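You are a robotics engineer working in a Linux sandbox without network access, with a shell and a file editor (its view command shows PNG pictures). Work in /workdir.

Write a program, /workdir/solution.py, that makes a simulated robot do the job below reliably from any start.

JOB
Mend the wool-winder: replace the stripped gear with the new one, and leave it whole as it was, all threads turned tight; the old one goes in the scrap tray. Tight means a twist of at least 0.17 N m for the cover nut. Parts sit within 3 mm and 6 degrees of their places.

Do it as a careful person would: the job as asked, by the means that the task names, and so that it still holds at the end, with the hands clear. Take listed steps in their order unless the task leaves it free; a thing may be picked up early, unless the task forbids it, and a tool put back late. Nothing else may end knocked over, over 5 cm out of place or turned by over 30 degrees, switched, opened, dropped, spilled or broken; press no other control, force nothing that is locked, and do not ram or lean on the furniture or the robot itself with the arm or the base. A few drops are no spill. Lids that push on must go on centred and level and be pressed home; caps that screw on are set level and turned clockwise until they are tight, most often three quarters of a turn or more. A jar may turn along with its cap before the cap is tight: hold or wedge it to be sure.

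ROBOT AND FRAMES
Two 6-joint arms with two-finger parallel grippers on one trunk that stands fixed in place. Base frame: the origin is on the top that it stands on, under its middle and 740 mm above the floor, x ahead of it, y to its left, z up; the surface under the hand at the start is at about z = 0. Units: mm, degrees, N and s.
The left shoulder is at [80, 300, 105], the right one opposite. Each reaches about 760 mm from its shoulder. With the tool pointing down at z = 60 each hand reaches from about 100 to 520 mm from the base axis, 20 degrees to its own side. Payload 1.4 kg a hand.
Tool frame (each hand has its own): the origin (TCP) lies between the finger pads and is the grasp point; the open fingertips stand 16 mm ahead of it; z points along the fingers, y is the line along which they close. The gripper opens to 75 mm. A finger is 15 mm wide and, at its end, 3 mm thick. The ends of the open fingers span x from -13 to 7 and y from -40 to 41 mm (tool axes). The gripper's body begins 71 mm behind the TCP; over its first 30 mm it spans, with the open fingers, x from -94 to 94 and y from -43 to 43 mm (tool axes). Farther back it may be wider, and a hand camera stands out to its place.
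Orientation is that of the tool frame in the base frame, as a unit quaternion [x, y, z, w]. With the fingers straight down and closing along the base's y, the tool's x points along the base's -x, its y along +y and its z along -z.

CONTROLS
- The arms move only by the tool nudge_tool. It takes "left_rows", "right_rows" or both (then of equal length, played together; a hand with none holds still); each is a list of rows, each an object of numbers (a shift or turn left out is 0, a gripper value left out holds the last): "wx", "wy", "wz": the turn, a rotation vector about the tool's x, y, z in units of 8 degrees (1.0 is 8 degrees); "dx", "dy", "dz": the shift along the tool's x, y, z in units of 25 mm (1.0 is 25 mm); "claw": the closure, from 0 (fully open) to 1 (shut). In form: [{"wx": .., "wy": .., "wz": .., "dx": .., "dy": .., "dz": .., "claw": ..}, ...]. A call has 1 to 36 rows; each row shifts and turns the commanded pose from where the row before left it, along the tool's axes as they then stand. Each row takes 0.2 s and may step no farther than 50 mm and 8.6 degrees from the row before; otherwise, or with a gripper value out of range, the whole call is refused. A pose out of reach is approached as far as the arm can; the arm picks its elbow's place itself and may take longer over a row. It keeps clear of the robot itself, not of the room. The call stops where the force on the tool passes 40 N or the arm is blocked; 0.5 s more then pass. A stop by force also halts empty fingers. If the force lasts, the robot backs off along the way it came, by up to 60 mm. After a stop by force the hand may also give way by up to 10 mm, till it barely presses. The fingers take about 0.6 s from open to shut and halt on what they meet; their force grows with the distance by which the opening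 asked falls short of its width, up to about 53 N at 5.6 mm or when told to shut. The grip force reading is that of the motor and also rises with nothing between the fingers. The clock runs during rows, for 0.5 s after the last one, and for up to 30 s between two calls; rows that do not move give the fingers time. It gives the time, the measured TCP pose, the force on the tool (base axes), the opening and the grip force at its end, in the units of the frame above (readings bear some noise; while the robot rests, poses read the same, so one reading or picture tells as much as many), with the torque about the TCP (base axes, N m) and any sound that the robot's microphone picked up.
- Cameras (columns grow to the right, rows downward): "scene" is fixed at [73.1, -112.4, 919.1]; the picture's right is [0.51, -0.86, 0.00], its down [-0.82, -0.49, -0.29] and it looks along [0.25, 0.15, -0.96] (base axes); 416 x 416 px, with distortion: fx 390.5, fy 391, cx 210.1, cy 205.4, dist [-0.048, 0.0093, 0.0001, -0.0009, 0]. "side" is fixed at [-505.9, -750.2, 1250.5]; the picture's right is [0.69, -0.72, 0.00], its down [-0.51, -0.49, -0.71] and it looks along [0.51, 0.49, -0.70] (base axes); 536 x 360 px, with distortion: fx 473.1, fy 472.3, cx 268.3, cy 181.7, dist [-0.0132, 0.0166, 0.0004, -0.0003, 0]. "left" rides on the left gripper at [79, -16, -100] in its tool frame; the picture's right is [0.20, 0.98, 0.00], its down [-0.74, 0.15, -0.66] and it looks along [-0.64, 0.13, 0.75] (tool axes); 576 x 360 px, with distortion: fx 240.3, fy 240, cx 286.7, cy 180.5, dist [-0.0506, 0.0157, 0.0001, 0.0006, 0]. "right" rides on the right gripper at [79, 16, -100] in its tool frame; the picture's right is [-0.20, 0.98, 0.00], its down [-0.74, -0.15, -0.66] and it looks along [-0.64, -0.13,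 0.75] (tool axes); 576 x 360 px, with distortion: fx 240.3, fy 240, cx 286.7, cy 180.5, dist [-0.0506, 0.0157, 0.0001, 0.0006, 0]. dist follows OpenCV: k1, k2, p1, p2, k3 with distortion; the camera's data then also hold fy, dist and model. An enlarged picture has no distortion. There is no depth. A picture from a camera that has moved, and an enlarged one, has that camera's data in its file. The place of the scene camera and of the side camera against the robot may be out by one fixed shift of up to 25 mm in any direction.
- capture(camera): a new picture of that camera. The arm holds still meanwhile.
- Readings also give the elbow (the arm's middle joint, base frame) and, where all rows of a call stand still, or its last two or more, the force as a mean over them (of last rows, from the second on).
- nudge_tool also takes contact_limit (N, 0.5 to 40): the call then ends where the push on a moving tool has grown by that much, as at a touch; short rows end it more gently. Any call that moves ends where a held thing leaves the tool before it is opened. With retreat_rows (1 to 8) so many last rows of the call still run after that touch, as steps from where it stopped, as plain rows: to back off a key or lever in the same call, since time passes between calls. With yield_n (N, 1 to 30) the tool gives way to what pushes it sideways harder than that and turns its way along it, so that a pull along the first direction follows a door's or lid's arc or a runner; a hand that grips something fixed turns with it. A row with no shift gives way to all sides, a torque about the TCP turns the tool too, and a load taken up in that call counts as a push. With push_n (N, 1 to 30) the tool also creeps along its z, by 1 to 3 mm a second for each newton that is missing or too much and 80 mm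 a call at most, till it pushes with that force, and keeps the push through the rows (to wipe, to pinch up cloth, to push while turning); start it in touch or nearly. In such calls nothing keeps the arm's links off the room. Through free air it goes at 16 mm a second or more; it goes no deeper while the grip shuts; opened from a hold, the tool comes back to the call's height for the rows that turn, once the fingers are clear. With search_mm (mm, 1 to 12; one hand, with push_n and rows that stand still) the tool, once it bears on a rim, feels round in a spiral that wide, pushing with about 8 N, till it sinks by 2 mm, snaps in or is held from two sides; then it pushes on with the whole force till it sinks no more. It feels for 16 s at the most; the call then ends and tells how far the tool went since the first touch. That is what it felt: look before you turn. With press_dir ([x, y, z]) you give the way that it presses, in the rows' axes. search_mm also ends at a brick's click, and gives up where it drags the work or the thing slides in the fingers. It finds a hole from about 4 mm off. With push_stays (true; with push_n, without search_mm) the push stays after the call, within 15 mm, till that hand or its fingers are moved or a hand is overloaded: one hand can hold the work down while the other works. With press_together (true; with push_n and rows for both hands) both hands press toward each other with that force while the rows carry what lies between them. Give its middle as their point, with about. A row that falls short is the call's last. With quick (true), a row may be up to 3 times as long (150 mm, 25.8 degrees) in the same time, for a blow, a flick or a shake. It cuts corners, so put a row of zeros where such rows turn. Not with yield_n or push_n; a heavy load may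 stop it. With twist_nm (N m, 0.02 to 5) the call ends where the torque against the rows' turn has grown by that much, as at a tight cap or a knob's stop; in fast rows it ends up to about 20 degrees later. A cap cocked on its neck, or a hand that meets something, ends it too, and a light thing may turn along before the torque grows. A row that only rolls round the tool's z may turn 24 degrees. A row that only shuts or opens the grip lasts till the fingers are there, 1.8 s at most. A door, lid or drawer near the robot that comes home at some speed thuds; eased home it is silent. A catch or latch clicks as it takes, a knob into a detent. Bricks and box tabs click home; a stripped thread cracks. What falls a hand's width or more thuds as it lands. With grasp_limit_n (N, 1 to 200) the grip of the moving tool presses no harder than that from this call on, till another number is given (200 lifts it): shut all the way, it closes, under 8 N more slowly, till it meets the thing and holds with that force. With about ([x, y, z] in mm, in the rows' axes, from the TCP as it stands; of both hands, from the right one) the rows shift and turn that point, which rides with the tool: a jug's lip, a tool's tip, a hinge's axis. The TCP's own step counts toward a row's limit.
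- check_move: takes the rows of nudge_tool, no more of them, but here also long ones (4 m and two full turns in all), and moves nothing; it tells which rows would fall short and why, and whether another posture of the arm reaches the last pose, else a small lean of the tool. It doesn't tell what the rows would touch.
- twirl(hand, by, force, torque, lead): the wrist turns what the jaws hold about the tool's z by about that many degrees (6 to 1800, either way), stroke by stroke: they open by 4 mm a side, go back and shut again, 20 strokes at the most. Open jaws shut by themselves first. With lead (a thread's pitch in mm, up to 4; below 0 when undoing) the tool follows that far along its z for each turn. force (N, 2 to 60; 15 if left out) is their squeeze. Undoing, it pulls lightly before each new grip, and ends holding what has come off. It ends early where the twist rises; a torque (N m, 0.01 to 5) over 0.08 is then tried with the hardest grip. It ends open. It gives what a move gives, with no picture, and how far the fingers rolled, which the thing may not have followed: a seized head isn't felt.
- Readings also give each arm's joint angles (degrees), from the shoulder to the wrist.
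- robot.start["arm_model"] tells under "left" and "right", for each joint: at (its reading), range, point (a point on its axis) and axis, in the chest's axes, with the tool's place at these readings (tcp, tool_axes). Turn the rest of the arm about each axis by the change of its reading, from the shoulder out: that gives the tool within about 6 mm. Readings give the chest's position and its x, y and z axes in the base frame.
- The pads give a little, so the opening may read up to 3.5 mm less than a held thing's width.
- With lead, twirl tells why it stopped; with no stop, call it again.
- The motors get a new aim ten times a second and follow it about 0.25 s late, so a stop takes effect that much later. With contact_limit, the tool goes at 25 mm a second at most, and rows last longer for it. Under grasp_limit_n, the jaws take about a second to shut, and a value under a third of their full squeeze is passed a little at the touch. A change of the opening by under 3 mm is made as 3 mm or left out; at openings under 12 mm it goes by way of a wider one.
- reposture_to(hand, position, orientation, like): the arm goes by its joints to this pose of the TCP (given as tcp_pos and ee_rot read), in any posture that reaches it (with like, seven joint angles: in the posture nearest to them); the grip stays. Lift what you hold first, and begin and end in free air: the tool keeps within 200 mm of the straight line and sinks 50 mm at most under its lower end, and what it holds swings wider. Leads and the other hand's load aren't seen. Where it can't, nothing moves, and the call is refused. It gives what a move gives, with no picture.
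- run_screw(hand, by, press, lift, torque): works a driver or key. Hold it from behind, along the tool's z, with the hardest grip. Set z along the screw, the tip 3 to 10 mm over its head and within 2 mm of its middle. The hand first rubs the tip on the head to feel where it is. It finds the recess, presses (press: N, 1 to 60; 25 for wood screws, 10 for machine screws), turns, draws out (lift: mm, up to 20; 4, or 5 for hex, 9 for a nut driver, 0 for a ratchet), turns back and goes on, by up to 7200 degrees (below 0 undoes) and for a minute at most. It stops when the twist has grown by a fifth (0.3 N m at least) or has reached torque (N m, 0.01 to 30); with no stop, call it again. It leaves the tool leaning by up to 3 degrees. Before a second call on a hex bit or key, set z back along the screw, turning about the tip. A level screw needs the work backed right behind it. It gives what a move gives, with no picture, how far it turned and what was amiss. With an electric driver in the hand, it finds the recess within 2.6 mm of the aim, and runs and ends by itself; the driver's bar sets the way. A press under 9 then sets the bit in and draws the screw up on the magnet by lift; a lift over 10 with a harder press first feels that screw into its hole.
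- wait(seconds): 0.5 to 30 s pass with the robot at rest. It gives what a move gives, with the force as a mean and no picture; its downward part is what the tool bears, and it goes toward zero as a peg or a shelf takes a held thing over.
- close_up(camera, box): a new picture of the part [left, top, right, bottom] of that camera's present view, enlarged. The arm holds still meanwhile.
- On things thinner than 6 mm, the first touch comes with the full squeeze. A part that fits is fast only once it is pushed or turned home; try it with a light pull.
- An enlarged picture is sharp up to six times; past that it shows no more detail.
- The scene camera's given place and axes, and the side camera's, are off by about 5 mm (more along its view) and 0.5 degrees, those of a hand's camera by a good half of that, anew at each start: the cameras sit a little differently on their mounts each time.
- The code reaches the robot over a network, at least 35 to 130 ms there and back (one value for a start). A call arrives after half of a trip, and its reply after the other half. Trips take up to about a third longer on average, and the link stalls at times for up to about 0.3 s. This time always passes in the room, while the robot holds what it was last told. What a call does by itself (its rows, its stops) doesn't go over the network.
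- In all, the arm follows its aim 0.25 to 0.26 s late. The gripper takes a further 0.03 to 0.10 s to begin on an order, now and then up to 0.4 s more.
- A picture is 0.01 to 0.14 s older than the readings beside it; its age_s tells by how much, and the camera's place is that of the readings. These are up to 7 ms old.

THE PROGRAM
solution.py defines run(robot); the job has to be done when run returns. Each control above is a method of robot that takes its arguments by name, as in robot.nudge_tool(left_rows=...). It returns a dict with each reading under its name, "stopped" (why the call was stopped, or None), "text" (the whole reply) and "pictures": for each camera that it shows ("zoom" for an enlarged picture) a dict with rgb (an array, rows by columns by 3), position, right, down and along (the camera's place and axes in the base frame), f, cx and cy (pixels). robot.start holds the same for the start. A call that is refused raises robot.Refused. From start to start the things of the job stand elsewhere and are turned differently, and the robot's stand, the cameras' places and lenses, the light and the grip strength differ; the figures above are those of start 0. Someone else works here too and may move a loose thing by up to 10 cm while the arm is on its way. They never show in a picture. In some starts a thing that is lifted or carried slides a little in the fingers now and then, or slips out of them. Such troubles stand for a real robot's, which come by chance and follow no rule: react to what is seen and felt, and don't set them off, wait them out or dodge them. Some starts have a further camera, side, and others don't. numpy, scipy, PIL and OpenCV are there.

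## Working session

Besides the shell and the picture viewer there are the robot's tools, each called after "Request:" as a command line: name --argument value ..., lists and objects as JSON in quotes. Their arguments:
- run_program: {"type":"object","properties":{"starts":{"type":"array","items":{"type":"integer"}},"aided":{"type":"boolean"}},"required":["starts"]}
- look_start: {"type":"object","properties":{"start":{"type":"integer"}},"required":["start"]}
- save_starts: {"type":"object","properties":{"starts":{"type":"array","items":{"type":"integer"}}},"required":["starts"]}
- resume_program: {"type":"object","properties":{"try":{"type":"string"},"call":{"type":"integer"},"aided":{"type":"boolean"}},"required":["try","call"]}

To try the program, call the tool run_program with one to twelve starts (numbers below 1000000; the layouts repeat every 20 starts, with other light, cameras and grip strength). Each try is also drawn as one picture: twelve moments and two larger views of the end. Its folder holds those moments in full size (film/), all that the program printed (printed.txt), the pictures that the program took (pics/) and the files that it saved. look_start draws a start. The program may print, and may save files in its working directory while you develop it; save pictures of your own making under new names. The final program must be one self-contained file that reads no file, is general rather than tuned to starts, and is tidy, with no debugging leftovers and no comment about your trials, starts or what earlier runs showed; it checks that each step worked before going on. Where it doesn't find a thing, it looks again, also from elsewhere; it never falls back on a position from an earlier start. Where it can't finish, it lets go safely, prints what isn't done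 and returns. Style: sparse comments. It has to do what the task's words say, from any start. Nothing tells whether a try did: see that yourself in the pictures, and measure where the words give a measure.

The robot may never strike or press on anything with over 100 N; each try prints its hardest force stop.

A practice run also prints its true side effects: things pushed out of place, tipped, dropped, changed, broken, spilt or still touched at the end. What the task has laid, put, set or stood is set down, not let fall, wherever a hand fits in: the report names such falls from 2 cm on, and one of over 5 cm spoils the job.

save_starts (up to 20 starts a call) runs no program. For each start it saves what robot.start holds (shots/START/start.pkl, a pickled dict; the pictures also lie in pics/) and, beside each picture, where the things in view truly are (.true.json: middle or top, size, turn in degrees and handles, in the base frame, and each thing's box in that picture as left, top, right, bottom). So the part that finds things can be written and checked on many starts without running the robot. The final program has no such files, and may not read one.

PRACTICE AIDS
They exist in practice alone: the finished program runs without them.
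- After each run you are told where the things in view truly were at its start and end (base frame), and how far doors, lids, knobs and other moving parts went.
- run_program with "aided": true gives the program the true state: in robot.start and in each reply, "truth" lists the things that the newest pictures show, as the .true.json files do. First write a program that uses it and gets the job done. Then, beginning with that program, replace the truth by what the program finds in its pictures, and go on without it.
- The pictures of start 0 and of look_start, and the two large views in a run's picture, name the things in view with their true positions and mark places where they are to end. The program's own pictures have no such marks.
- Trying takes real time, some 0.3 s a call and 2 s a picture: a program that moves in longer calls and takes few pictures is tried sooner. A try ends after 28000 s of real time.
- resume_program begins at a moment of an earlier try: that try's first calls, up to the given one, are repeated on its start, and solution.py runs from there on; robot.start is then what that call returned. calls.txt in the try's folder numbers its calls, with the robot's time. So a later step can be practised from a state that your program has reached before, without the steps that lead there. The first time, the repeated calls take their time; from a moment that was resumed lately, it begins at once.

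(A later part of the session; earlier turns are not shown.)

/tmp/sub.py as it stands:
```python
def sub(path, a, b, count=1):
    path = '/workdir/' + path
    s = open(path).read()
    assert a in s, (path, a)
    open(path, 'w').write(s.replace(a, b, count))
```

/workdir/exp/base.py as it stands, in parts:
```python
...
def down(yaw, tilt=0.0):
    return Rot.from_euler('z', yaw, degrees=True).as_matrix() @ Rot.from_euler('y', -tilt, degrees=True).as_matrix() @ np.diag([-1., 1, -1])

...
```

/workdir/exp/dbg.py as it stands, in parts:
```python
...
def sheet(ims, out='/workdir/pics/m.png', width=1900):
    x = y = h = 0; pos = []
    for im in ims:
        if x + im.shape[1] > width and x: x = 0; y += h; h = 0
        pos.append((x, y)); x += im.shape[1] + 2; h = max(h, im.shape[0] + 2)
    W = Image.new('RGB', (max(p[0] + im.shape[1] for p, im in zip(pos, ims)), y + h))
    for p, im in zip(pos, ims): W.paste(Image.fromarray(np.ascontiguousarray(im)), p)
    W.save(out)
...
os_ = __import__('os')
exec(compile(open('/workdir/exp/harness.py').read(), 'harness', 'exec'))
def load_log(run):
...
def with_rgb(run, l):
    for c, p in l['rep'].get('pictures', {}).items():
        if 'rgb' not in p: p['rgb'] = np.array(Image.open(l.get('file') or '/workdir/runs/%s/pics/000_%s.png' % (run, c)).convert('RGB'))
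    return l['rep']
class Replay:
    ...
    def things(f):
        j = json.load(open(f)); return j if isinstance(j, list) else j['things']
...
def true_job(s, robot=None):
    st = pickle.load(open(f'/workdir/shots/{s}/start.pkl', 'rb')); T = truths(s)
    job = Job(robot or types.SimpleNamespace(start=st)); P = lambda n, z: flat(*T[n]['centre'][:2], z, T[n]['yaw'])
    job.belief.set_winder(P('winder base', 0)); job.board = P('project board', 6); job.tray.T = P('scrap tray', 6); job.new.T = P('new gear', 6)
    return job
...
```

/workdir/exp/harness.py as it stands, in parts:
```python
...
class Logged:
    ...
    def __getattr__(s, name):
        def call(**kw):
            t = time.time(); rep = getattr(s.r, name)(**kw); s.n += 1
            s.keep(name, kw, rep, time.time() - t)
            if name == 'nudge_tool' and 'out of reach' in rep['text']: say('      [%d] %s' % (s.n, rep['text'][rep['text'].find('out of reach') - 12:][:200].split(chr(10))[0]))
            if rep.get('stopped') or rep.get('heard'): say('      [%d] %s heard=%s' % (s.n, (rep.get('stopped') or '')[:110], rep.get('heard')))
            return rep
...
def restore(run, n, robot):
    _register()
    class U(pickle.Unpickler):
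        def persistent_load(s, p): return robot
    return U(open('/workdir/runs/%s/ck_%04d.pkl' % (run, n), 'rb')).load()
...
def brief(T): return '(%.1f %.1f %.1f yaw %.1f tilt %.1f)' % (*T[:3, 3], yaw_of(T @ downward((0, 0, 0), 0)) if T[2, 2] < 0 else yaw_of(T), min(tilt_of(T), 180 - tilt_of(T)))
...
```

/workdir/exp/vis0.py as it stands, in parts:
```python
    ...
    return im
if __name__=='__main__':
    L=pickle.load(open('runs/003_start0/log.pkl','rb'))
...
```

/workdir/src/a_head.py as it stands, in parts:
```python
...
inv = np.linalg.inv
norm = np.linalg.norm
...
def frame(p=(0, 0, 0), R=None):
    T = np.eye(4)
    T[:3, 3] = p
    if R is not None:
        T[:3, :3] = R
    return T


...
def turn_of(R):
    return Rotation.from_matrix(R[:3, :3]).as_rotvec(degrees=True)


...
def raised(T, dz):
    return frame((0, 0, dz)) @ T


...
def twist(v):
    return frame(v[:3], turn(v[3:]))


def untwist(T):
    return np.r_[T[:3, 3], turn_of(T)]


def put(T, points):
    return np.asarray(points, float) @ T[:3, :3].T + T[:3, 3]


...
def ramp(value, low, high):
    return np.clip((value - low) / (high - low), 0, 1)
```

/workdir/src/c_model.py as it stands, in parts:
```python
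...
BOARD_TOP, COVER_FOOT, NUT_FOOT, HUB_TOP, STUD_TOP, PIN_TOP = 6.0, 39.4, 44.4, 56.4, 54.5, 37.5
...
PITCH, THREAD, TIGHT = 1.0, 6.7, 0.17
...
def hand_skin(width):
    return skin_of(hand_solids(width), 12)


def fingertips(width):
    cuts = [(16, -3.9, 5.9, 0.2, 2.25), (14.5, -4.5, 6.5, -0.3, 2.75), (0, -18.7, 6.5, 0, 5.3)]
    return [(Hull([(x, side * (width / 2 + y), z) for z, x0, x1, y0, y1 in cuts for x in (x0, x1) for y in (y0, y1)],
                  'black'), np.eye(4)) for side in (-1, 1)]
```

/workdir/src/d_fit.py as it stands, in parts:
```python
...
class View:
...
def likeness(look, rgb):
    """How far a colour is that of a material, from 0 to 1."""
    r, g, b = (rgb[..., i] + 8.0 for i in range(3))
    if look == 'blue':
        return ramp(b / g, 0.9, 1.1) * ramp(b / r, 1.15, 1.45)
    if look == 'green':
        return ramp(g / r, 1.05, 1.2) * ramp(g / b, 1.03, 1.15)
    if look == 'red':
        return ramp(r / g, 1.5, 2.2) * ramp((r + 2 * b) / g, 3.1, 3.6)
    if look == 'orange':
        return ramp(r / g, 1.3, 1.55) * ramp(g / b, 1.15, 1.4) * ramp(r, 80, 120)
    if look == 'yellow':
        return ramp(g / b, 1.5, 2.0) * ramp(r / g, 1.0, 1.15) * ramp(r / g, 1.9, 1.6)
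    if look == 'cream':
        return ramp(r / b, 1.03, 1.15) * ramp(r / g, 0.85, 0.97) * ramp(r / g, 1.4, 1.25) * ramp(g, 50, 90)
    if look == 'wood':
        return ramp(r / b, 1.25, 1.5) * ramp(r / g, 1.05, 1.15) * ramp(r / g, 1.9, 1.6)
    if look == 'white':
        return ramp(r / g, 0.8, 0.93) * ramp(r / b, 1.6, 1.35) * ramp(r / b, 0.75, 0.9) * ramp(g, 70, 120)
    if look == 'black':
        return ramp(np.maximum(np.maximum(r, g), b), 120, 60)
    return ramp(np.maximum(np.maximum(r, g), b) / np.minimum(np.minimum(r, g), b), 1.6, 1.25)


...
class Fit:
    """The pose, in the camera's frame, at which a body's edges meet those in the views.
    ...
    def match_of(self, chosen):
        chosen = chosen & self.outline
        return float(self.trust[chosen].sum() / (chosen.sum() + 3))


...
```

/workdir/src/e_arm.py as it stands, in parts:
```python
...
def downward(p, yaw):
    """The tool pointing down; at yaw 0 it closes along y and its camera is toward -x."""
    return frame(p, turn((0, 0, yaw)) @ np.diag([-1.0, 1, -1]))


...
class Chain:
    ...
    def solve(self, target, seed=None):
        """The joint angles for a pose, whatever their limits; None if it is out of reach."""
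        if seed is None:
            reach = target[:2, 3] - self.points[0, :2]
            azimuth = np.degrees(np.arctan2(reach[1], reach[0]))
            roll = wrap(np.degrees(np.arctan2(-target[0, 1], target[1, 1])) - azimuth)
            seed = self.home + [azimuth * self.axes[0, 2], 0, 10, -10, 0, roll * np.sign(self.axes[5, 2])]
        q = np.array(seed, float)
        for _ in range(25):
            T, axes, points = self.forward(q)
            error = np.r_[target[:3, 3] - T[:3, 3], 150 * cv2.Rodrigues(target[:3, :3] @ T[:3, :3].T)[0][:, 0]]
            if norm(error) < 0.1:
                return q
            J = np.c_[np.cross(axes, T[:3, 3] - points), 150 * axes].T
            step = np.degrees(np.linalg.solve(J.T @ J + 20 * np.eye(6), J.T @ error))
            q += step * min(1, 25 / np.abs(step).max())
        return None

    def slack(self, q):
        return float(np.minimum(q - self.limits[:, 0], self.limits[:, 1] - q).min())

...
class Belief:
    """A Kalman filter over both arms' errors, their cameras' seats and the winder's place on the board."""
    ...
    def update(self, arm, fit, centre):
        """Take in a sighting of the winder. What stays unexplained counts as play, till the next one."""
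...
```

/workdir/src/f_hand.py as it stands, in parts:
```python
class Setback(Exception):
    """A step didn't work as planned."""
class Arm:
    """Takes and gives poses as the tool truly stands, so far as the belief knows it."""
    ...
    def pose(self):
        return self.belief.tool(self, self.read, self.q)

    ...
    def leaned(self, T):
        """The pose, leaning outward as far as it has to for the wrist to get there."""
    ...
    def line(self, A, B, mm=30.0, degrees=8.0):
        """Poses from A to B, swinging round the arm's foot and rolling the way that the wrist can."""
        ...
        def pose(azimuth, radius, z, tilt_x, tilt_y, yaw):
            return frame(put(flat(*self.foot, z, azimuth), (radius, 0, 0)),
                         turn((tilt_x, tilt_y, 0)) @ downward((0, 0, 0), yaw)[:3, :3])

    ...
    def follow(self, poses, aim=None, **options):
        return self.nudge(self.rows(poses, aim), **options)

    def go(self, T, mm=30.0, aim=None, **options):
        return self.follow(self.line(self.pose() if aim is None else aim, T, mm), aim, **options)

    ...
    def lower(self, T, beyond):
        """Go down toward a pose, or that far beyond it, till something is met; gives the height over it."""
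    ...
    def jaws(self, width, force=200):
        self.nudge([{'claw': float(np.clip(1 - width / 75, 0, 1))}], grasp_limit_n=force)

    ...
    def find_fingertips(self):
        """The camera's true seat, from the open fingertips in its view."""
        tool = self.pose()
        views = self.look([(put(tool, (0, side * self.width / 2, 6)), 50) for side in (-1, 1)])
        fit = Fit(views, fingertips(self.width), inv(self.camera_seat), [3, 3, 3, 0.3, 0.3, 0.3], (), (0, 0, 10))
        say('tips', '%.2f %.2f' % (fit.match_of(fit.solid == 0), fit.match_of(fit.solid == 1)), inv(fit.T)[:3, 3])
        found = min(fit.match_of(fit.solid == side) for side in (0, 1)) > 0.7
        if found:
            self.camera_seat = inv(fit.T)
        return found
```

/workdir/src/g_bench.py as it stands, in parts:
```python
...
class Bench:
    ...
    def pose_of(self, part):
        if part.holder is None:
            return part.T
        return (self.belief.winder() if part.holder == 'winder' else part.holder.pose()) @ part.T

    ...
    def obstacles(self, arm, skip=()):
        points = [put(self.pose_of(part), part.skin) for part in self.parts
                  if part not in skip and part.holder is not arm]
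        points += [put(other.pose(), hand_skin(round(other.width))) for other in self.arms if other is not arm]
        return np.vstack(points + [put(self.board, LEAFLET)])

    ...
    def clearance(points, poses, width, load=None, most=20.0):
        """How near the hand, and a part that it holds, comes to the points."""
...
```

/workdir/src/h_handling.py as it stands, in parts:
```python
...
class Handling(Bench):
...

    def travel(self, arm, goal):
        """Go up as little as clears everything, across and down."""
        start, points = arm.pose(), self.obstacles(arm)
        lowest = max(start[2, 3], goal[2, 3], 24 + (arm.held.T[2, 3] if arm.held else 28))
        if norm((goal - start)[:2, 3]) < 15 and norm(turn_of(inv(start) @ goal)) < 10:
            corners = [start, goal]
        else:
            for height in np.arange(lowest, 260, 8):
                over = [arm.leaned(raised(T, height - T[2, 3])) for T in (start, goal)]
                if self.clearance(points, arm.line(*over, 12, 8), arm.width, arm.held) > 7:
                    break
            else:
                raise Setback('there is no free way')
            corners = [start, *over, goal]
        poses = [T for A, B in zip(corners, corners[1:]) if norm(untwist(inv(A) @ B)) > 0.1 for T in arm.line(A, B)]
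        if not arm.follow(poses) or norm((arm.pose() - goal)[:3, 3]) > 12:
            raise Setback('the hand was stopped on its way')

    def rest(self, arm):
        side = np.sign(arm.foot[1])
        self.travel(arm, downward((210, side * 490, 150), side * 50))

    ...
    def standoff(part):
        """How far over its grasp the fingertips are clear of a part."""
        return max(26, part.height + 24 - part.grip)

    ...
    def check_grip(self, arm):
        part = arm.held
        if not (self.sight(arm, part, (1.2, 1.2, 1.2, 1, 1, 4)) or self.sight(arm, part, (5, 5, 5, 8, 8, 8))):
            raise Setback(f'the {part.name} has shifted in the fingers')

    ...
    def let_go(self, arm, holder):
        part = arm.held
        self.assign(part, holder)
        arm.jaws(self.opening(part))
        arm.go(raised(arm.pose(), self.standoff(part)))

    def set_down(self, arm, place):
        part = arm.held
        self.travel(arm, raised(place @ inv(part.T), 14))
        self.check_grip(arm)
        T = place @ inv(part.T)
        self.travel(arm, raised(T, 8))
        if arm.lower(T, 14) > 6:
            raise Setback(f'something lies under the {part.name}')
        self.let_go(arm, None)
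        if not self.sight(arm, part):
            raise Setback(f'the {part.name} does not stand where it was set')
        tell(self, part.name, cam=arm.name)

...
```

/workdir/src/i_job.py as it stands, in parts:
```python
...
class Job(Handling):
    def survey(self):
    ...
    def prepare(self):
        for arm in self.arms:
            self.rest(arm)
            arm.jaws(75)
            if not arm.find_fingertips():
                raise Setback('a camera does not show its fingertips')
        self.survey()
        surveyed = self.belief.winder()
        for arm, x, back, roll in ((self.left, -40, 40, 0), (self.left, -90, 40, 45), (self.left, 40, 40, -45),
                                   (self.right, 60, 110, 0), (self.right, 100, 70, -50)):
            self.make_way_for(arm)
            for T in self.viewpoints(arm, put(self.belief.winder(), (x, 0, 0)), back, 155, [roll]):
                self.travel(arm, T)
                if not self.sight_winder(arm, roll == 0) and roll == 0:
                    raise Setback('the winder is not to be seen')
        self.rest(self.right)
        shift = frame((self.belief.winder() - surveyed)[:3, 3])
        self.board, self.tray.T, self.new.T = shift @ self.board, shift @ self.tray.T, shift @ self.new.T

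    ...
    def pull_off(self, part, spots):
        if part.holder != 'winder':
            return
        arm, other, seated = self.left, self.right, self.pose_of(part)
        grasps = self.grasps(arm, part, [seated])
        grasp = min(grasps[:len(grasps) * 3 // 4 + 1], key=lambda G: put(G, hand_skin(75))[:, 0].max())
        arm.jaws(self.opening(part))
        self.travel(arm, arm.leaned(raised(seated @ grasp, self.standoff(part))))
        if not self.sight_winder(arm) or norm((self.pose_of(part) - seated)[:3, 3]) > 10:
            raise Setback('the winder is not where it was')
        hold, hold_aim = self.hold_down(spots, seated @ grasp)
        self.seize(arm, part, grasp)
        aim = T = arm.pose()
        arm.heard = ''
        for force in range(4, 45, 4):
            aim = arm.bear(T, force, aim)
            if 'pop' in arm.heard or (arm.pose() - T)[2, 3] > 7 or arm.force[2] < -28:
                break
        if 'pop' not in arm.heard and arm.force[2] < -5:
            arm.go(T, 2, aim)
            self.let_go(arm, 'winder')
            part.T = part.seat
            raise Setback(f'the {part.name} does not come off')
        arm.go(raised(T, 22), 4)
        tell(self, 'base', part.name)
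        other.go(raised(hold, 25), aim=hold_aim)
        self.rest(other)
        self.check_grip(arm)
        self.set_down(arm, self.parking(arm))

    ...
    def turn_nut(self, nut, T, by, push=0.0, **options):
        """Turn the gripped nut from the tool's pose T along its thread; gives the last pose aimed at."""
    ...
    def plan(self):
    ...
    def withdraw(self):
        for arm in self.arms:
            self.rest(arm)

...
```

```bash
cd /workdir && cat > /tmp/g.py <<'E'
exec(open('/workdir/exp/dbg.py').read())
run='013_start9'
L={l['n']:l for l in load_log(run)}
for n in range(118,151):
    r=L[n]['rep']; tr=[(t['centre'],t['yaw']) for t in r.get('truth') or [] if t['name']=='winder base']
    print(n,L[n]['name'],[ (k,len(v)) for k,v in L[n]['kw'].items() if 'rows' in k], r.get('right_tcp_pos'), r.get('right_force'), tr) if n>134 or tr else 0
ims=[list(with_rgb(run,L[n])['pictures'].values())[0]['rgb'] for n in range(105,141) if L[n]['name']=='capture']
sheet(ims,width=1800)
job=restore(run,93,None); H=None
E
python3 /tmp/g.py
```

```text
118 nudge_tool [('left_rows', 1)] [275.4, 129.0, 71.4] [-1.1, -2.3, 17.2] [([281.0, 213.0, 51.0], -89.0)]
119 nudge_tool [('left_rows', 2)] [275.3, 129.0, 71.3] [-1.5, -4.2, 17.3] [([281.0, 213.0, 51.0], -89.0)]
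120 capture [] None None [([281.0, 213.0, 51.0], -89.0)]
121 close_up [] None None [([281.0, 213.0, 51.0], -89.0)]
122 close_up [] None None [([281.0, 213.0, 51.0], -89.0)]
123 close_up [] None None [([281.0, 213.0, 51.0], -89.0)]
124 nudge_tool [('left_rows', 2)] [275.3, 129.1, 71.4] [-1.5, -1.7, 17.9] [([281.0, 213.0, 51.0], -89.0)]
125 nudge_tool [('left_rows', 11)] [275.3, 129.1, 71.4] [-1.7, -1.6, 17.2] [([281.0, 213.0, 51.0], -89.0)]
126 nudge_tool [('left_rows', 1)] [275.3, 129.1, 71.4] [-2.4, -1.8, 17.7] [([281.0, 213.0, 51.0], -89.0)]
127 nudge_tool [('left_rows', 1)] [275.3, 129.1, 71.4] [-0.7, -3.0, 17.9] [([281.0, 213.0, 51.0], -89.0)]
128 nudge_tool [('left_rows', 1)] [275.3, 129.1, 71.4] [-0.8, -2.4, 18.1] [([281.0, 213.0, 51.0], -89.0)]
129 nudge_tool [('left_rows', 1)] [275.2, 129.2, 71.1] [-5.8, -10.7, 23.7] [([281.0, 213.0, 52.0], -89.0)]
130 nudge_tool [('left_rows', 1)] [275.2, 129.2, 71.4] [-2.4, -2.9, 18.3] [([281.0, 213.0, 51.0], -89.0)]
131 nudge_tool [('left_rows', 3)] [275.2, 129.2, 71.5] [-1.2, -2.0, 16.6] [([281.0, 213.0, 51.0], -89.0)]
132 nudge_tool [('left_rows', 3)] [275.1, 129.2, 71.5] [0.2, -3.6, 17.5] [([281.0, 213.0, 51.0], -89.0)]
133 nudge_tool [('left_rows', 3)] [275.0, 129.2, 71.5] [-1.8, -2.7, 17.0] [([282.0, 214.0, 52.0], -89.0)]
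134 nudge_tool [('left_rows', 3)] [274.8, 129.5, 72.1] [0.3, 2.8, 14.4] [([282.0, 214.0, 52.0], -89.0)]
135 nudge_tool [('left_rows', 3)] [274.7, 129.5, 72.1] [-2.0, -3.3, 18.2] [([282.0, 215.0, 52.0], -89.0)]
136 nudge_tool [('left_rows', 3)] [274.8, 129.6, 72.1] [-0.3, -3.5, 17.5] [([282.0, 215.0, 51.0], -89.0)]
137 nudge_tool [('left_rows', 6)] [274.8, 129.6, 72.1] [-1.0, -2.8, 18.2] [([282.0, 215.0, 51.0], -89.0)]
138 capture [] None None [([282.0, 215.0, 51.0], -89.0)]
139 nudge_tool [('right_rows', 5)] [276.9, 129.9, 102.7] [-0.2, -0.6, -0.9] [([278.0, 204.0, 52.0], -90.0)]
140 nudge_tool [('right_rows', 27)] [213.6, -489.9, 146.8] [0.8, -1.0, 0.4] [([278.0, 204.0, 52.0], -90.0)]
141 close_up [] None None [([278.0, 204.0, 52.0], -90.0)]
142 nudge_tool [('left_rows', 13)] [213.5, -489.8, 146.8] [1.0, -0.6, -0.2] [([278.0, 204.0, 52.0], -90.0)]
143 close_up [] None None [([278.0, 204.0, 52.0], -90.0)]
144 nudge_tool [('left_rows', 2)] [213.5, -489.8, 146.8] [0.8, -0.6, 0.0] [([278.0, 204.0, 52.0], -90.0)]
145 nudge_tool [('left_rows', 20)] [213.6, -489.7, 146.8] [0.4, 0.8, 0.3] [([278.0, 204.0, 52.0], -90.0)]
146 nudge_tool [('left_rows', 15)] [213.6, -489.7, 146.8] [-0.5, -0.8, 0.1] [([278.0, 204.0, 52.0], -90.0)]
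147 nudge_tool [('left_rows', 1)] [213.6, -489.7, 146.8] [0.4, 0.3, -0.2] [([278.0, 204.0, 52.0], -90.0)]
148 nudge_tool [('left_rows', 3)] [213.6, -489.7, 146.8] [-0.4, -0.2, 0.7] [([278.0, 204.0, 52.0], -90.0)]
149 close_up [] None None [([278.0, 204.0, 52.0], -90.0)]
150 capture [] None None [([278.0, 204.0, 52.0], -90.0)]
```

View /workdir/pics/m.png

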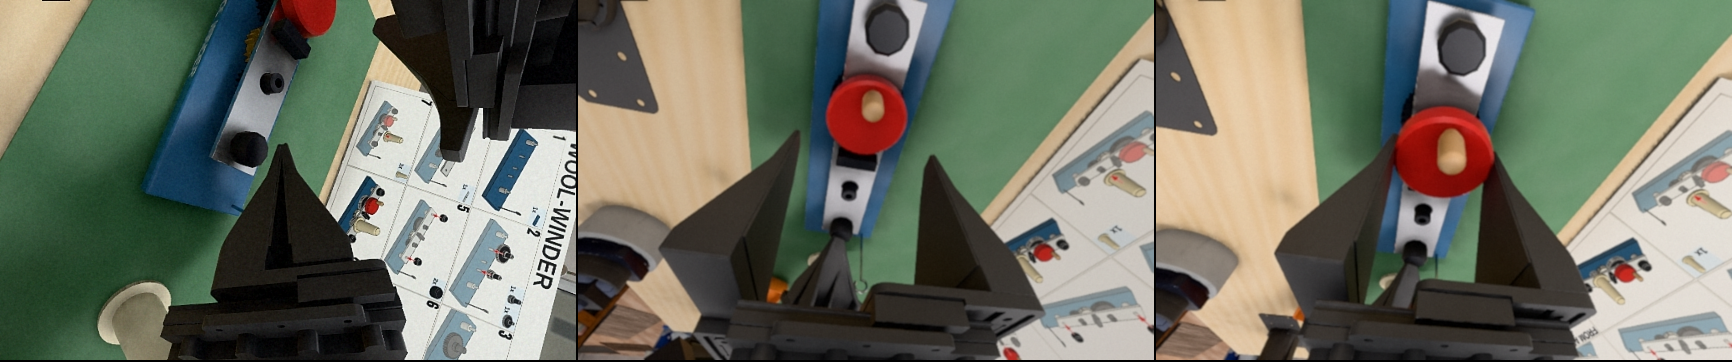

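```bash
cd /workdir && python3 - <<'E'
exec(open('/tmp/sub.py').read())
s = open('src/h_handling.py').read()
a = s.index("    def travel(self"); b = s.index("    def rest(self")
s = s[:a] + '''    def way(self, arm, start, goal):
        """Corners of a way that goes up as little as clears everything, across and down."""
        other, points = self.other(arm), self.obstacles(arm)
        other_hand = put(other.pose(), hand_skin(round(other.width)))
        lowest = max(start[2, 3], goal[2, 3], 24 + (arm.held.T[2, 3] if arm.held else 28))
        for height, aside in product(np.arange(lowest, 260, 8), (0, 90)):
            ends = []
            for T in (start, goal):
                over = arm.leaned(raised(T, height - T[2, 3]))
                if aside and norm((T - other.pose())[:3, 3]) < 250:
                    ends.append([raised(T, 20), arm.leaned(frame((0, aside * np.sign(arm.foot[1]), 0)) @ raised(over, 20))])
                else:
                    ends.append([T, over])
            if (self.clearance(points, arm.line(ends[0][1], ends[1][1], 12), arm.width, arm.held) > 7
                    and all(self.clearance(other_hand if A is start or A is goal else points, arm.line(A, B, 12),
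                                           arm.width, arm.held) > 4 for A, B in ends)):
                return [start, *ends[0], *ends[1][::-1], goal]
        raise Setback('there is no free way')

    def travel(self, arm, goal):
        start = arm.pose()
        near = norm((goal - start)[:2, 3]) < 15 and norm(turn_of(inv(start) @ goal)) < 10
        corners = [start, goal] if near else self.way(arm, start, goal)
        poses = [T for A, B in zip(corners, corners[1:]) if norm(untwist(inv(A) @ B)) > 0.1 for T in arm.line(A, B)]
        if not arm.follow([arm.leaned(T) for T in poses[:-1]] + [goal]) or norm((arm.pose() - goal)[:3, 3]) > 12:
            raise Setback('the hand was stopped on its way')

''' + s[b:]
open('src/h_handling.py', 'w').write(s)
sub('src/h_handling.py', "        arm.go(raised(arm.pose(), self.standoff(part)))", "        arm.go(arm.leaned(raised(arm.pose(), self.standoff(part))))")
sub('src/h_handling.py', """        self.travel(arm, raised(place @ inv(part.T), 14))
        self.check_grip(arm)
        T = place @ inv(part.T)
        self.travel(arm, raised(T, 8))
        if arm.lower(T, 14) > 6:
""", """        self.travel(arm, raised(place @ inv(part.T), 18))
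        self.check_grip(arm)
        T = place @ inv(part.T)
        self.travel(arm, raised(T, 11))
        if arm.lower(T, 14) > 9:
""")
sub('src/i_job.py', "        other.go(raised(hold, 25), aim=hold_aim)\n", "        other.go(hold, 1.5, hold_aim)\n        other.go(raised(other.pose(), 12), 4)\n")
sub('src/i_job.py', """            self.rest(arm)
            arm.jaws(75)
            if not arm.find_fingertips():
                raise Setback('a camera does not show its fingertips')
        self.survey()
""", """            arm.jaws(75)
            self.rest(arm)
        self.survey()
        for arm in self.arms:
            for y in (400, 340, 280):
                self.travel(arm, downward((230, y * np.sign(arm.foot[1]), 150), 0))
                if arm.find_fingertips():
                    break
            else:
                raise Setback('a camera does not show its fingertips')
""")
sub('src/f_hand.py', "for side in (0, 1)) > 0.7", "for side in (0, 1)) > 0.65")
sub('src/c_model.py', "'black'), np.eye(4)) for side", "'dark'), np.eye(4)) for side")
sub('src/d_fit.py', "    if look == 'black':\n", "    if look == 'dark':\n        return ramp(np.maximum(np.maximum(r, g), b), 190, 140) * (1 - likeness('green', rgb) * ramp(g, 40, 70))\n    if look == 'black':\n")
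sub('exp/harness.py', "rep['text'][rep['text'].find('out of reach') - 12:][:200].split(chr(10))[0]", "rep['text'][rep['text'].find('out of reach') + 47:][:200].split(chr(10))[0]")
E
cat > /tmp/g.py <<'E'
exec(open('/workdir/exp/dbg.py').read())
for s in (1,2,3,4,6,7,9,12,13,14,17,18):
    run='013_start%d'%s; L={l['n']:l for l in load_log(run)}; st=with_rgb(run,L[0]); out=[]
    for h in ('left','right'):
        ns=[n for n in L if L[n]['kw'].get('camera')==h and 'width' not in L[n]['kw'] and n<16][:3]
        ns=[n for n in ns if n-ns[0]<3 and L[n]['name'] in ('capture','close_up')]
        if len(ns)<3: continue
        views=[View(list(with_rgb(run,L[n])['pictures'].values())[0]) for n in ns]
        arm=Arm(types.SimpleNamespace(start=st),Belief(),h)
        w=[L[n]['rep'][h+'_grip_width'] for n in L if n<ns[0] and h+'_grip_width' in L[n]['rep']][-1]
        fit=Fit(views, fingertips(w), inv(arm.camera_seat), [3,3,3,.3,.3,.3], (), (0,0,10))
        out.append('%.2f %.2f %s'%(fit.match_of(fit.solid==0),fit.match_of(fit.solid==1),inv(fit.T)[:3,3]-arm.mount[:3,3]))
    print(s,*out)
E
python3 /tmp/g.py
```

```text
1 0.87 0.88 [-1.67 -3.41  8.64]
2 0.83 0.79 [-1.01 -3.89 -0.37] 0.84 0.88 [-1.14  1.97  3.22]
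3 0.87 0.82 [-2.99 -0.63  8.99]
4 0.88 0.80 [2.51 0.12 2.3 ]
6 0.87 0.88 [ 2.   -3.05 -2.2 ]
7 0.59 0.81 [-0.05  0.9   2.72]
9 0.87 0.88 [-3.71 -1.1   2.67] 0.81 0.82 [ 1.53  2.91 -6.11]
12 0.87 0.88 [ 4.87 -2.45 -2.31] 0.82 0.82 [-4.04 -3.8   1.3 ]
13 0.87 0.88 [-0.2   0.04 -0.77]
14 0.86 0.69 [ 1.5  -0.62  7.72] 0.86 0.88 [-1.23  0.88 -2.22]
17 0.84 0.80 [-0.26 -2.12 -0.65] 0.88 0.88 [ 0.61  2.44 -1.47]
18 0.87 0.88 [-1.64 -1.18  1.55]
```

```bash
cd /workdir && cat > exp/mock.py <<'E'
exec(open('/workdir/exp/dbg.py').read())
import traceback
say = lambda *a: None
checkpoint = tell = lambda *a, **k: None
class Mock:
    Refused = RuntimeError
    def __init__(s, st):
        s.start, s.n, s.t, s.notes, s.job = st, 0, 0, [], None
        s.state = {k: v for k, v in st.items() if k.startswith(('left_', 'right_'))}; s.step = ''
    def check_move(s, **kw): return {'text': 'every row is in reach'}
    def nudge_tool(s, left_rows=None, right_rows=None, **kw):
        job = s.job; s.n += 1
        arm = job.left if left_rows else job.right; rows = left_rows or right_rows; T, q, w = arm.read, arm.q, arm.width; worst = 99; poses = []
        for r in rows:
            v = np.array([r.get(k, 0) for k in ('dx', 'dy', 'dz', 'wx', 'wy', 'wz')]) * (25, 25, 25, 8, 8, 8)
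            assert norm(v[:3]) <= 50 and norm(v[3:]) <= 8.6
            T = T @ twist(v); q2 = arm.chain.solve(T, q); q = q if q2 is None else q2; worst = min(worst, -50 if q2 is None else arm.chain.slack(q)); poses.append(T)
            if 'claw' in r: w = 75 * (1 - r['claw']); w = s.gripped if r['claw'] == 1 else w
        s.t += 0.5 + 0.2 * len(rows)
        if worst < 0: s.notes.append('%s %s limit %.0f at %s' % (s.step, arm.name, worst, brief(T)))
        other = job.other(arm); c = job.clearance(put(other.pose(), hand_skin(round(other.width))), poses, w, None, 30)
        if c < 8: s.notes.append('%s hands %.0f' % (s.step, c))
        if len(rows) > 3 and not s.quiet:
            c = job.clearance(job.obstacles(arm, [p for p in job.parts if norm((job.pose_of(p) - T)[:2, 3]) < 4 or norm((job.pose_of(p) - poses[0])[:2, 3]) < 4]), poses, w)
            if c < 1.5: s.notes.append('%s %s clearance %.1f at %s' % (s.step, arm.name, c, brief(T)))
        h = arm.name + '_'
        s.state.update({h + 'tcp_pos': T[:3, 3], h + 'ee_rot': Rotation.from_matrix(T[:3, :3]).as_quat(), h + 'grip_width': w, h + 'joint angles': np.insert(q, 2, 0)})
        return dict(s.state, stopped=None, heard='')
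    gripped, quiet = 0, False
def mock_job(s):
    st = pickle.load(open(f'/workdir/shots/{s}/start.pkl', 'rb')); robot = Mock(st); job = robot.job = true_job(s, robot)
    job.survey = lambda: None; job.sight_winder = job.sight = job.spot = lambda *a, **k: True
    def grip(arm, part, force): robot.gripped = part.width; arm.jaws(0); robot.gripped = 0
    job.grip = grip; turn_nut = job.turn_nut
    def turning(nut, T, by, push=0, **kw):
        r = turn_nut(nut, T, by); job.left.torque = np.array([0, 0, 0.4 * (nut.T[2, 3] < NUT_FOOT - 0.01 and by < 0)]); return r
    job.turn_nut = turning; job.sits = lambda p: True
    for arm in job.arms:
        def lower(T, beyond, arm=arm):
            robot.quiet = True; arm.go(raised(T, THREAD * (arm.held in job.nuts and T[2, 3] > 50)), 5); robot.quiet = False; return 0
        def bear(T, force, aim, at=0, arm=arm): arm.heard += 'pop snap'; return T
        arm.lower, arm.bear, arm.find_fingertips, arm.look = lower, bear, lambda: True, lambda *a, **k: [None]
    return job
def dry(s):
    global search
    job = mock_job(s); t0 = time.time(); real = search; search = lambda *a, **k: (job.tray.T, 1); places = []
    for what, step, *things in job.plan():
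        job.robot.step = what[:18]
        try: step(*things)
        except Setback as e: job.robot.notes.append('%s SETBACK %s' % (what, e)); break
        if things and things[0].holder is None: places.append('%s(%.0f,%.0f)' % (things[0].name.split()[-1], *things[0].T[:2, 3]))
    else: job.withdraw()
    search = real
    print(s, 'calls', job.robot.n, 't %.0f' % job.robot.t, 'cpu %.0f' % (time.time() - t0), *places)
    for n in list(dict.fromkeys(job.robot.notes))[:6]: print('    ', n)
    return job
if __name__ == '__main__' and sys.argv[1:]:
    for s in sys.argv[1:]: dry(int(s)); sys.stdout.flush()
E
export OMP_NUM_THREADS=1; (python3 exp/mock.py 0 1 2 3 4 5 6 7 8 9 > /tmp/m1.txt 2>&1 &) ; python3 exp/mock.py 10 11 12 13 14 15 16 17 18 19 > /tmp/m2.txt 2>&1; sleep 15; cat /tmp/m1.txt /tmp/m2.txt | cut -c1-170
```

```text
0 calls 102 t 270 cpu 13 cone(370,372) wheel(250,338)
     take the cone off right clearance 0.8 at (374.3 44.7 46.6 yaw -1.6 tilt 40.0)
     undo a cover nut SETBACK the cover nut has slipped out
1 calls 102 t 268 cpu 11 cone(230,354) wheel(327,413)
     undo a cover nut SETBACK the cover nut has slipped out
2 calls 102 t 266 cpu 9 cone(225,196) wheel(407,276)
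     take the cone off right clearance 1.3 at (268.4 -9.1 45.9 yaw 154.9 tilt 40.0)
     take the hand whee right clearance 0.2 at (284.1 24.6 89.0 yaw -19.0 tilt 40.0)
     undo a cover nut SETBACK the cover nut has slipped out
3 calls 102 t 262 cpu 9 cone(205,-70) wheel(374,285)
     take the cone off right clearance 0.8 at (298.3 -18.7 46.3 yaw -24.6 tilt 40.0)
     undo a cover nut SETBACK the cover nut has slipped out
4 calls 102 t 263 cpu 11 cone(337,303) wheel(230,263)
     take the cone off right clearance 0.7 at (338.9 -38.0 46.6 yaw -5.9 tilt 40.0)
     undo a cover nut SETBACK the cover nut has slipped out
5 calls 102 t 266 cpu 9 cone(234,342) wheel(330,342)
     find the things right clearance 0.1 at (210.0 -490.0 150.0 yaw -50.0 tilt 0.0)
     take the cone off right clearance 1.1 at (275.9 -7.4 46.6 yaw 4.5 tilt 40.0)
     take the hand whee right clearance 0.6 at (270.9 31.7 90.1 yaw 7.9 tilt 30.0)
     undo a cover nut SETBACK the cover nut has slipped out
6 calls 102 t 264 cpu 13 cone(235,-46) wheel(367,314)
     take the cone off right clearance 0.8 at (370.9 -21.6 46.8 yaw 17.8 tilt 40.0)
     undo a cover nut SETBACK the cover nut has slipped out
7 calls 102 t 264 cpu 13 cone(325,205) wheel(206,196)
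     take the cone off right clearance 0.9 at (224.5 -98.7 46.3 yaw -23.3 tilt 40.0)
     undo a cover nut SETBACK the cover nut has slipped out
8 calls 102 t 264 cpu 12 cone(363,323) wheel(256,297)
     take the cone off right clearance 0.9 at (336.0 -12.4 46.6 yaw -2.9 tilt 40.0)
     take the hand whee right clearance -0.5 at (337.9 25.4 88.4 yaw 25.6 tilt 40.0)
     undo a cover nut SETBACK the cover nut has slipped out
9 calls 102 t 267 cpu 11 cone(287,-9) wheel(385,47)
     take the cone off right clearance 1.2 at (275.1 91.3 46.3 yaw -13.3 tilt 40.0)
     undo a cover nut SETBACK the cover nut has slipped out
10 calls 102 t 267 cpu 13 cone(217,15) wheel(230,375)
     take the cone off right clearance 1.0 at (360.8 19.7 46.8 yaw 22.7 tilt 40.0)
     take the hand whee right clearance 1.1 at (345.6 50.9 86.6 yaw 1.7 tilt 50.0)
     undo a cover nut SETBACK the cover nut has slipped out
11 calls 102 t 268 cpu 10 cone(228,270) wheel(222,-66)
     undo a cover nut SETBACK the cover nut has slipped out
12 calls 102 t 268 cpu 11 cone(287,-33) wheel(328,388)
     take the cone off right clearance 1.0 at (325.1 66.5 46.3 yaw -20.4 tilt 40.0)
     undo a cover nut SETBACK the cover nut has slipped out
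13 calls 102 t 270 cpu 9 cone(329,12) wheel(261,-53)
     take the cone off right clearance 1.4 at (203.6 84.9 45.9 yaw -30.9 tilt 40.0)
     take the hand whee right clearance 1.0 at (219.7 118.6 89.0 yaw -5.4 tilt 40.0)
     undo a cover nut SETBACK the cover nut has slipped out
14 calls 102 t 272 cpu 10 cone(214,160) wheel(298,220)
     take the hand whee right clearance 1.3 at (233.6 -19.3 89.0 yaw 132.5 tilt 40.0)
     undo a cover nut SETBACK the cover nut has slipped out
15 calls 102 t 267 cpu 11 cone(249,-58) wheel(377,32)
     take the cone off right clearance 0.9 at (237.9 44.0 46.3 yaw -11.7 tilt 40.0)
     undo a cover nut SETBACK the cover nut has slipped out
16 calls 102 t 265 cpu 11 cone(248,343) wheel(346,327)
     take the cone off right clearance 0.7 at (357.2 15.7 46.6 yaw -2.5 tilt 40.0)
     undo a cover nut SETBACK the cover nut has slipped out
17 calls 102 t 263 cpu 10 cone(210,-99) wheel(396,241)
     take the cone off right clearance 1.4 at (240.2 -7.1 45.9 yaw -42.1 tilt 40.0)
     take the hand whee right clearance 0.8 at (261.9 23.1 89.0 yaw -16.4 tilt 40.0)
     undo a cover nut SETBACK the cover nut has slipped out
18 calls 102 t 273 cpu 11 cone(216,396) wheel(335,402)
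     undo a cover nut SETBACK the cover nut has slipped out
19 calls 102 t 263 cpu 11 cone(349,248) wheel(252,258)
     take the cone off right clearance 0.7 at (315.1 -90.4 46.3 yaw -34.9 tilt 40.0)
     undo a cover nut SETBACK the cover nut has slipped out
```

```bash
cd /workdir && python3 - <<'E'
exec(open('/tmp/sub.py').read())
sub('exp/mock.py', "w = s.gripped if r['claw'] == 1 else w", "w = (arm.held.width if arm.held else s.gripped) if r['claw'] == 1 else w")
sub('exp/mock.py', "< 4]), poses, w)", "< 4]), poses[1:], w)")
sub('exp/mock.py', "(s.step, arm.name, c, brief(T)))\n        h =", "(s.step, arm.name, c, brief(poses[0]) + brief(T)))\n        h =")
E
export OMP_NUM_THREADS=1; (python3 exp/mock.py 0 1 2 3 4 5 6 7 8 9 > /tmp/m1.txt 2>&1 &) ; python3 exp/mock.py 10 11 12 13 14 15 16 17 18 19 > /tmp/m2.txt 2>&1; sleep 25; cat /tmp/m1.txt /tmp/m2.txt | cut -c1-190
```

```text
0 calls 387 t 991 cpu 34 cone(370,372) wheel(250,338) nut(369,288) nut(220,15) cover(269,86) gear(243,-58) gear(373,-235)
     undo a cover nut left clearance -2.3 at (366.7 89.0 84.7 yaw 9.5 tilt 0.0)(366.7 89.0 65.4 yaw 9.5 tilt 0.0)
1 calls 374 t 968 cpu 31 cone(230,354) wheel(327,413) nut(243,438) nut(228,270) cover(346,124) gear(355,-8) gear(363,-159)
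     undo a cover nut left clearance -0.8 at (252.4 150.7 84.7 yaw -45.8 tilt 0.0)(252.4 150.7 65.4 yaw -45.8 tilt 0.0)
2 calls 387 t 995 cpu 31 cone(225,196) wheel(407,276) nut(323,290) nut(212,124) cover(366,13) gear(269,-69) gear(196,-122)
     undo a cover nut left clearance -1.3 at (284.8 33.2 84.7 yaw -21.9 tilt 0.0)(284.8 33.2 65.4 yaw -21.9 tilt 0.0)
3 calls 387 t 985 cpu 30 cone(205,-70) wheel(374,285) nut(290,288) nut(210,62) cover(215,206) gear(265,-72) gear(237,-188)
     undo a cover nut left clearance -1.0 at (306.0 26.1 84.6 yaw -8.1 tilt 0.0)(306.0 26.1 65.4 yaw -8.1 tilt 0.0)
4 calls 387 t 975 cpu 29 cone(337,303) wheel(230,263) nut(340,219) nut(194,-87) cover(239,-1) gear(192,-39) gear(161,-187)
5 calls 410 t 988 cpu 30 cone(234,342) wheel(330,342) nut(174,30) nut(282,-66) cover(318,186) gear(162,90) gear(330,-229)
6 calls 387 t 978 cpu 34 cone(235,-46) wheel(367,314) nut(223,242) nut(295,-58) cover(343,194) gear(211,86) gear(377,-281)
7 calls 157 t 437 cpu 14 cone(325,205) wheel(206,196) nut(353,158)
     undo a cover nut SETBACK there is no room for the cover nut
8 calls 179 t 473 cpu 15 cone(363,323) wheel(256,297) nut(218,368) nut(202,-52) cover(236,57)
     take the stripped gear out SETBACK there is no room for the stripped gear
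9 calls 387 t 996 cpu 32 cone(287,-9) wheel(385,47) nut(349,373) nut(215,-31) cover(368,228) gear(347,-11) gear(166,-118)
     undo a cover nut left clearance -2.2 at (282.3 136.0 84.7 yaw -12.4 tilt 0.0)(282.3 136.0 65.4 yaw -12.4 tilt 0.0)
10 calls 387 t 982 cpu 34 cone(217,15) wheel(230,375) nut(239,290) nut(288,-24) cover(345,239) gear(226,-69) gear(354,-224)
11 calls 387 t 998 cpu 30 cone(228,270) wheel(222,-66) nut(205,197) nut(209,-7) cover(339,80) gear(353,-4) gear(324,-255)
     undo a cover nut left clearance -1.6 at (247.5 103.0 84.7 yaw -46.4 tilt 0.0)(247.5 103.0 65.4 yaw -46.4 tilt 0.0)
12 calls 374 t 980 cpu 33 cone(287,-33) wheel(328,388) nut(244,338) nut(190,1) cover(247,194) gear(346,4) gear(352,-218)
     undo a cover nut left clearance -0.7 at (334.0 111.0 84.7 yaw -10.6 tilt 0.0)(334.0 111.0 65.4 yaw -10.6 tilt 0.0)
13 calls 374 t 978 cpu 27 cone(329,12) wheel(261,-53) nut(315,372) nut(192,-94) cover(314,227) gear(200,-46) gear(373,-257)
     undo a cover nut left clearance -2.3 at (218.3 127.0 84.6 yaw -15.5 tilt 0.0)(218.3 127.0 65.4 yaw -15.5 tilt 0.0)
14 calls 395 t 985 cpu 25 cone(214,160) wheel(298,220) nut(202,88) nut(250,112) cover(346,-20) gear(190,-104) gear(223,-379)
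     undo a cover nut left clearance -1.4 at (241.1 -15.2 84.7 yaw -52.1 tilt 0.0)(241.1 -15.2 65.4 yaw -52.1 tilt 0.0)
     fit the new gear right clearance -2.9 at (193.0 -165.0 62.2 yaw 22.0 tilt 0.0)(202.0 -104.0 51.2 yaw 54.1 tilt 0.0)
15 calls 387 t 987 cpu 32 cone(249,-58) wheel(377,32) nut(307,-7) nut(340,283) cover(309,173) gear(191,-98) gear(371,-324)
16 calls 374 t 962 cpu 32 cone(248,343) wheel(346,327) nut(305,384) nut(294,-51) cover(233,101) gear(204,14) gear(247,-243)
17 calls 374 t 973 cpu 25 cone(210,-99) wheel(396,241) nut(205,201) nut(194,141) cover(352,24) gear(195,93) gear(310,-340)
     undo a cover nut left clearance -2.0 at (262.2 31.7 84.7 yaw -25.0 tilt 0.0)(262.2 31.7 65.4 yaw -25.0 tilt 0.0)
18 calls 374 t 981 cpu 29 cone(216,396) wheel(335,402) nut(231,325) nut(356,19) cover(260,242) gear(298,-32) gear(225,-170)
     undo a cover nut left clearance -0.9 at (288.5 95.3 84.7 yaw -37.9 tilt 0.0)(288.5 95.3 65.4 yaw -37.9 tilt 0.0)
19 calls 263 t 536 cpu 18 cone(349,248) wheel(252,258) nut(311,319) nut(235,-90) cover(256,78)
     undo a cover nut left clearance -2.2 at (328.0 -46.9 84.6 yaw -16.3 tilt 2.7)(328.0 -46.9 65.4 yaw -16.3 tilt 0.0)
     undo a cover nut left limit -1 at (328.0 -46.9 70.4 yaw -168.3 tilt 0.0)
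     undo a cover nut left limit -0 at (328.0 -46.9 83.8 yaw -96.3 tilt 0.0)
     take the stripped gear out SETBACK there is no room for the stripped gear
```

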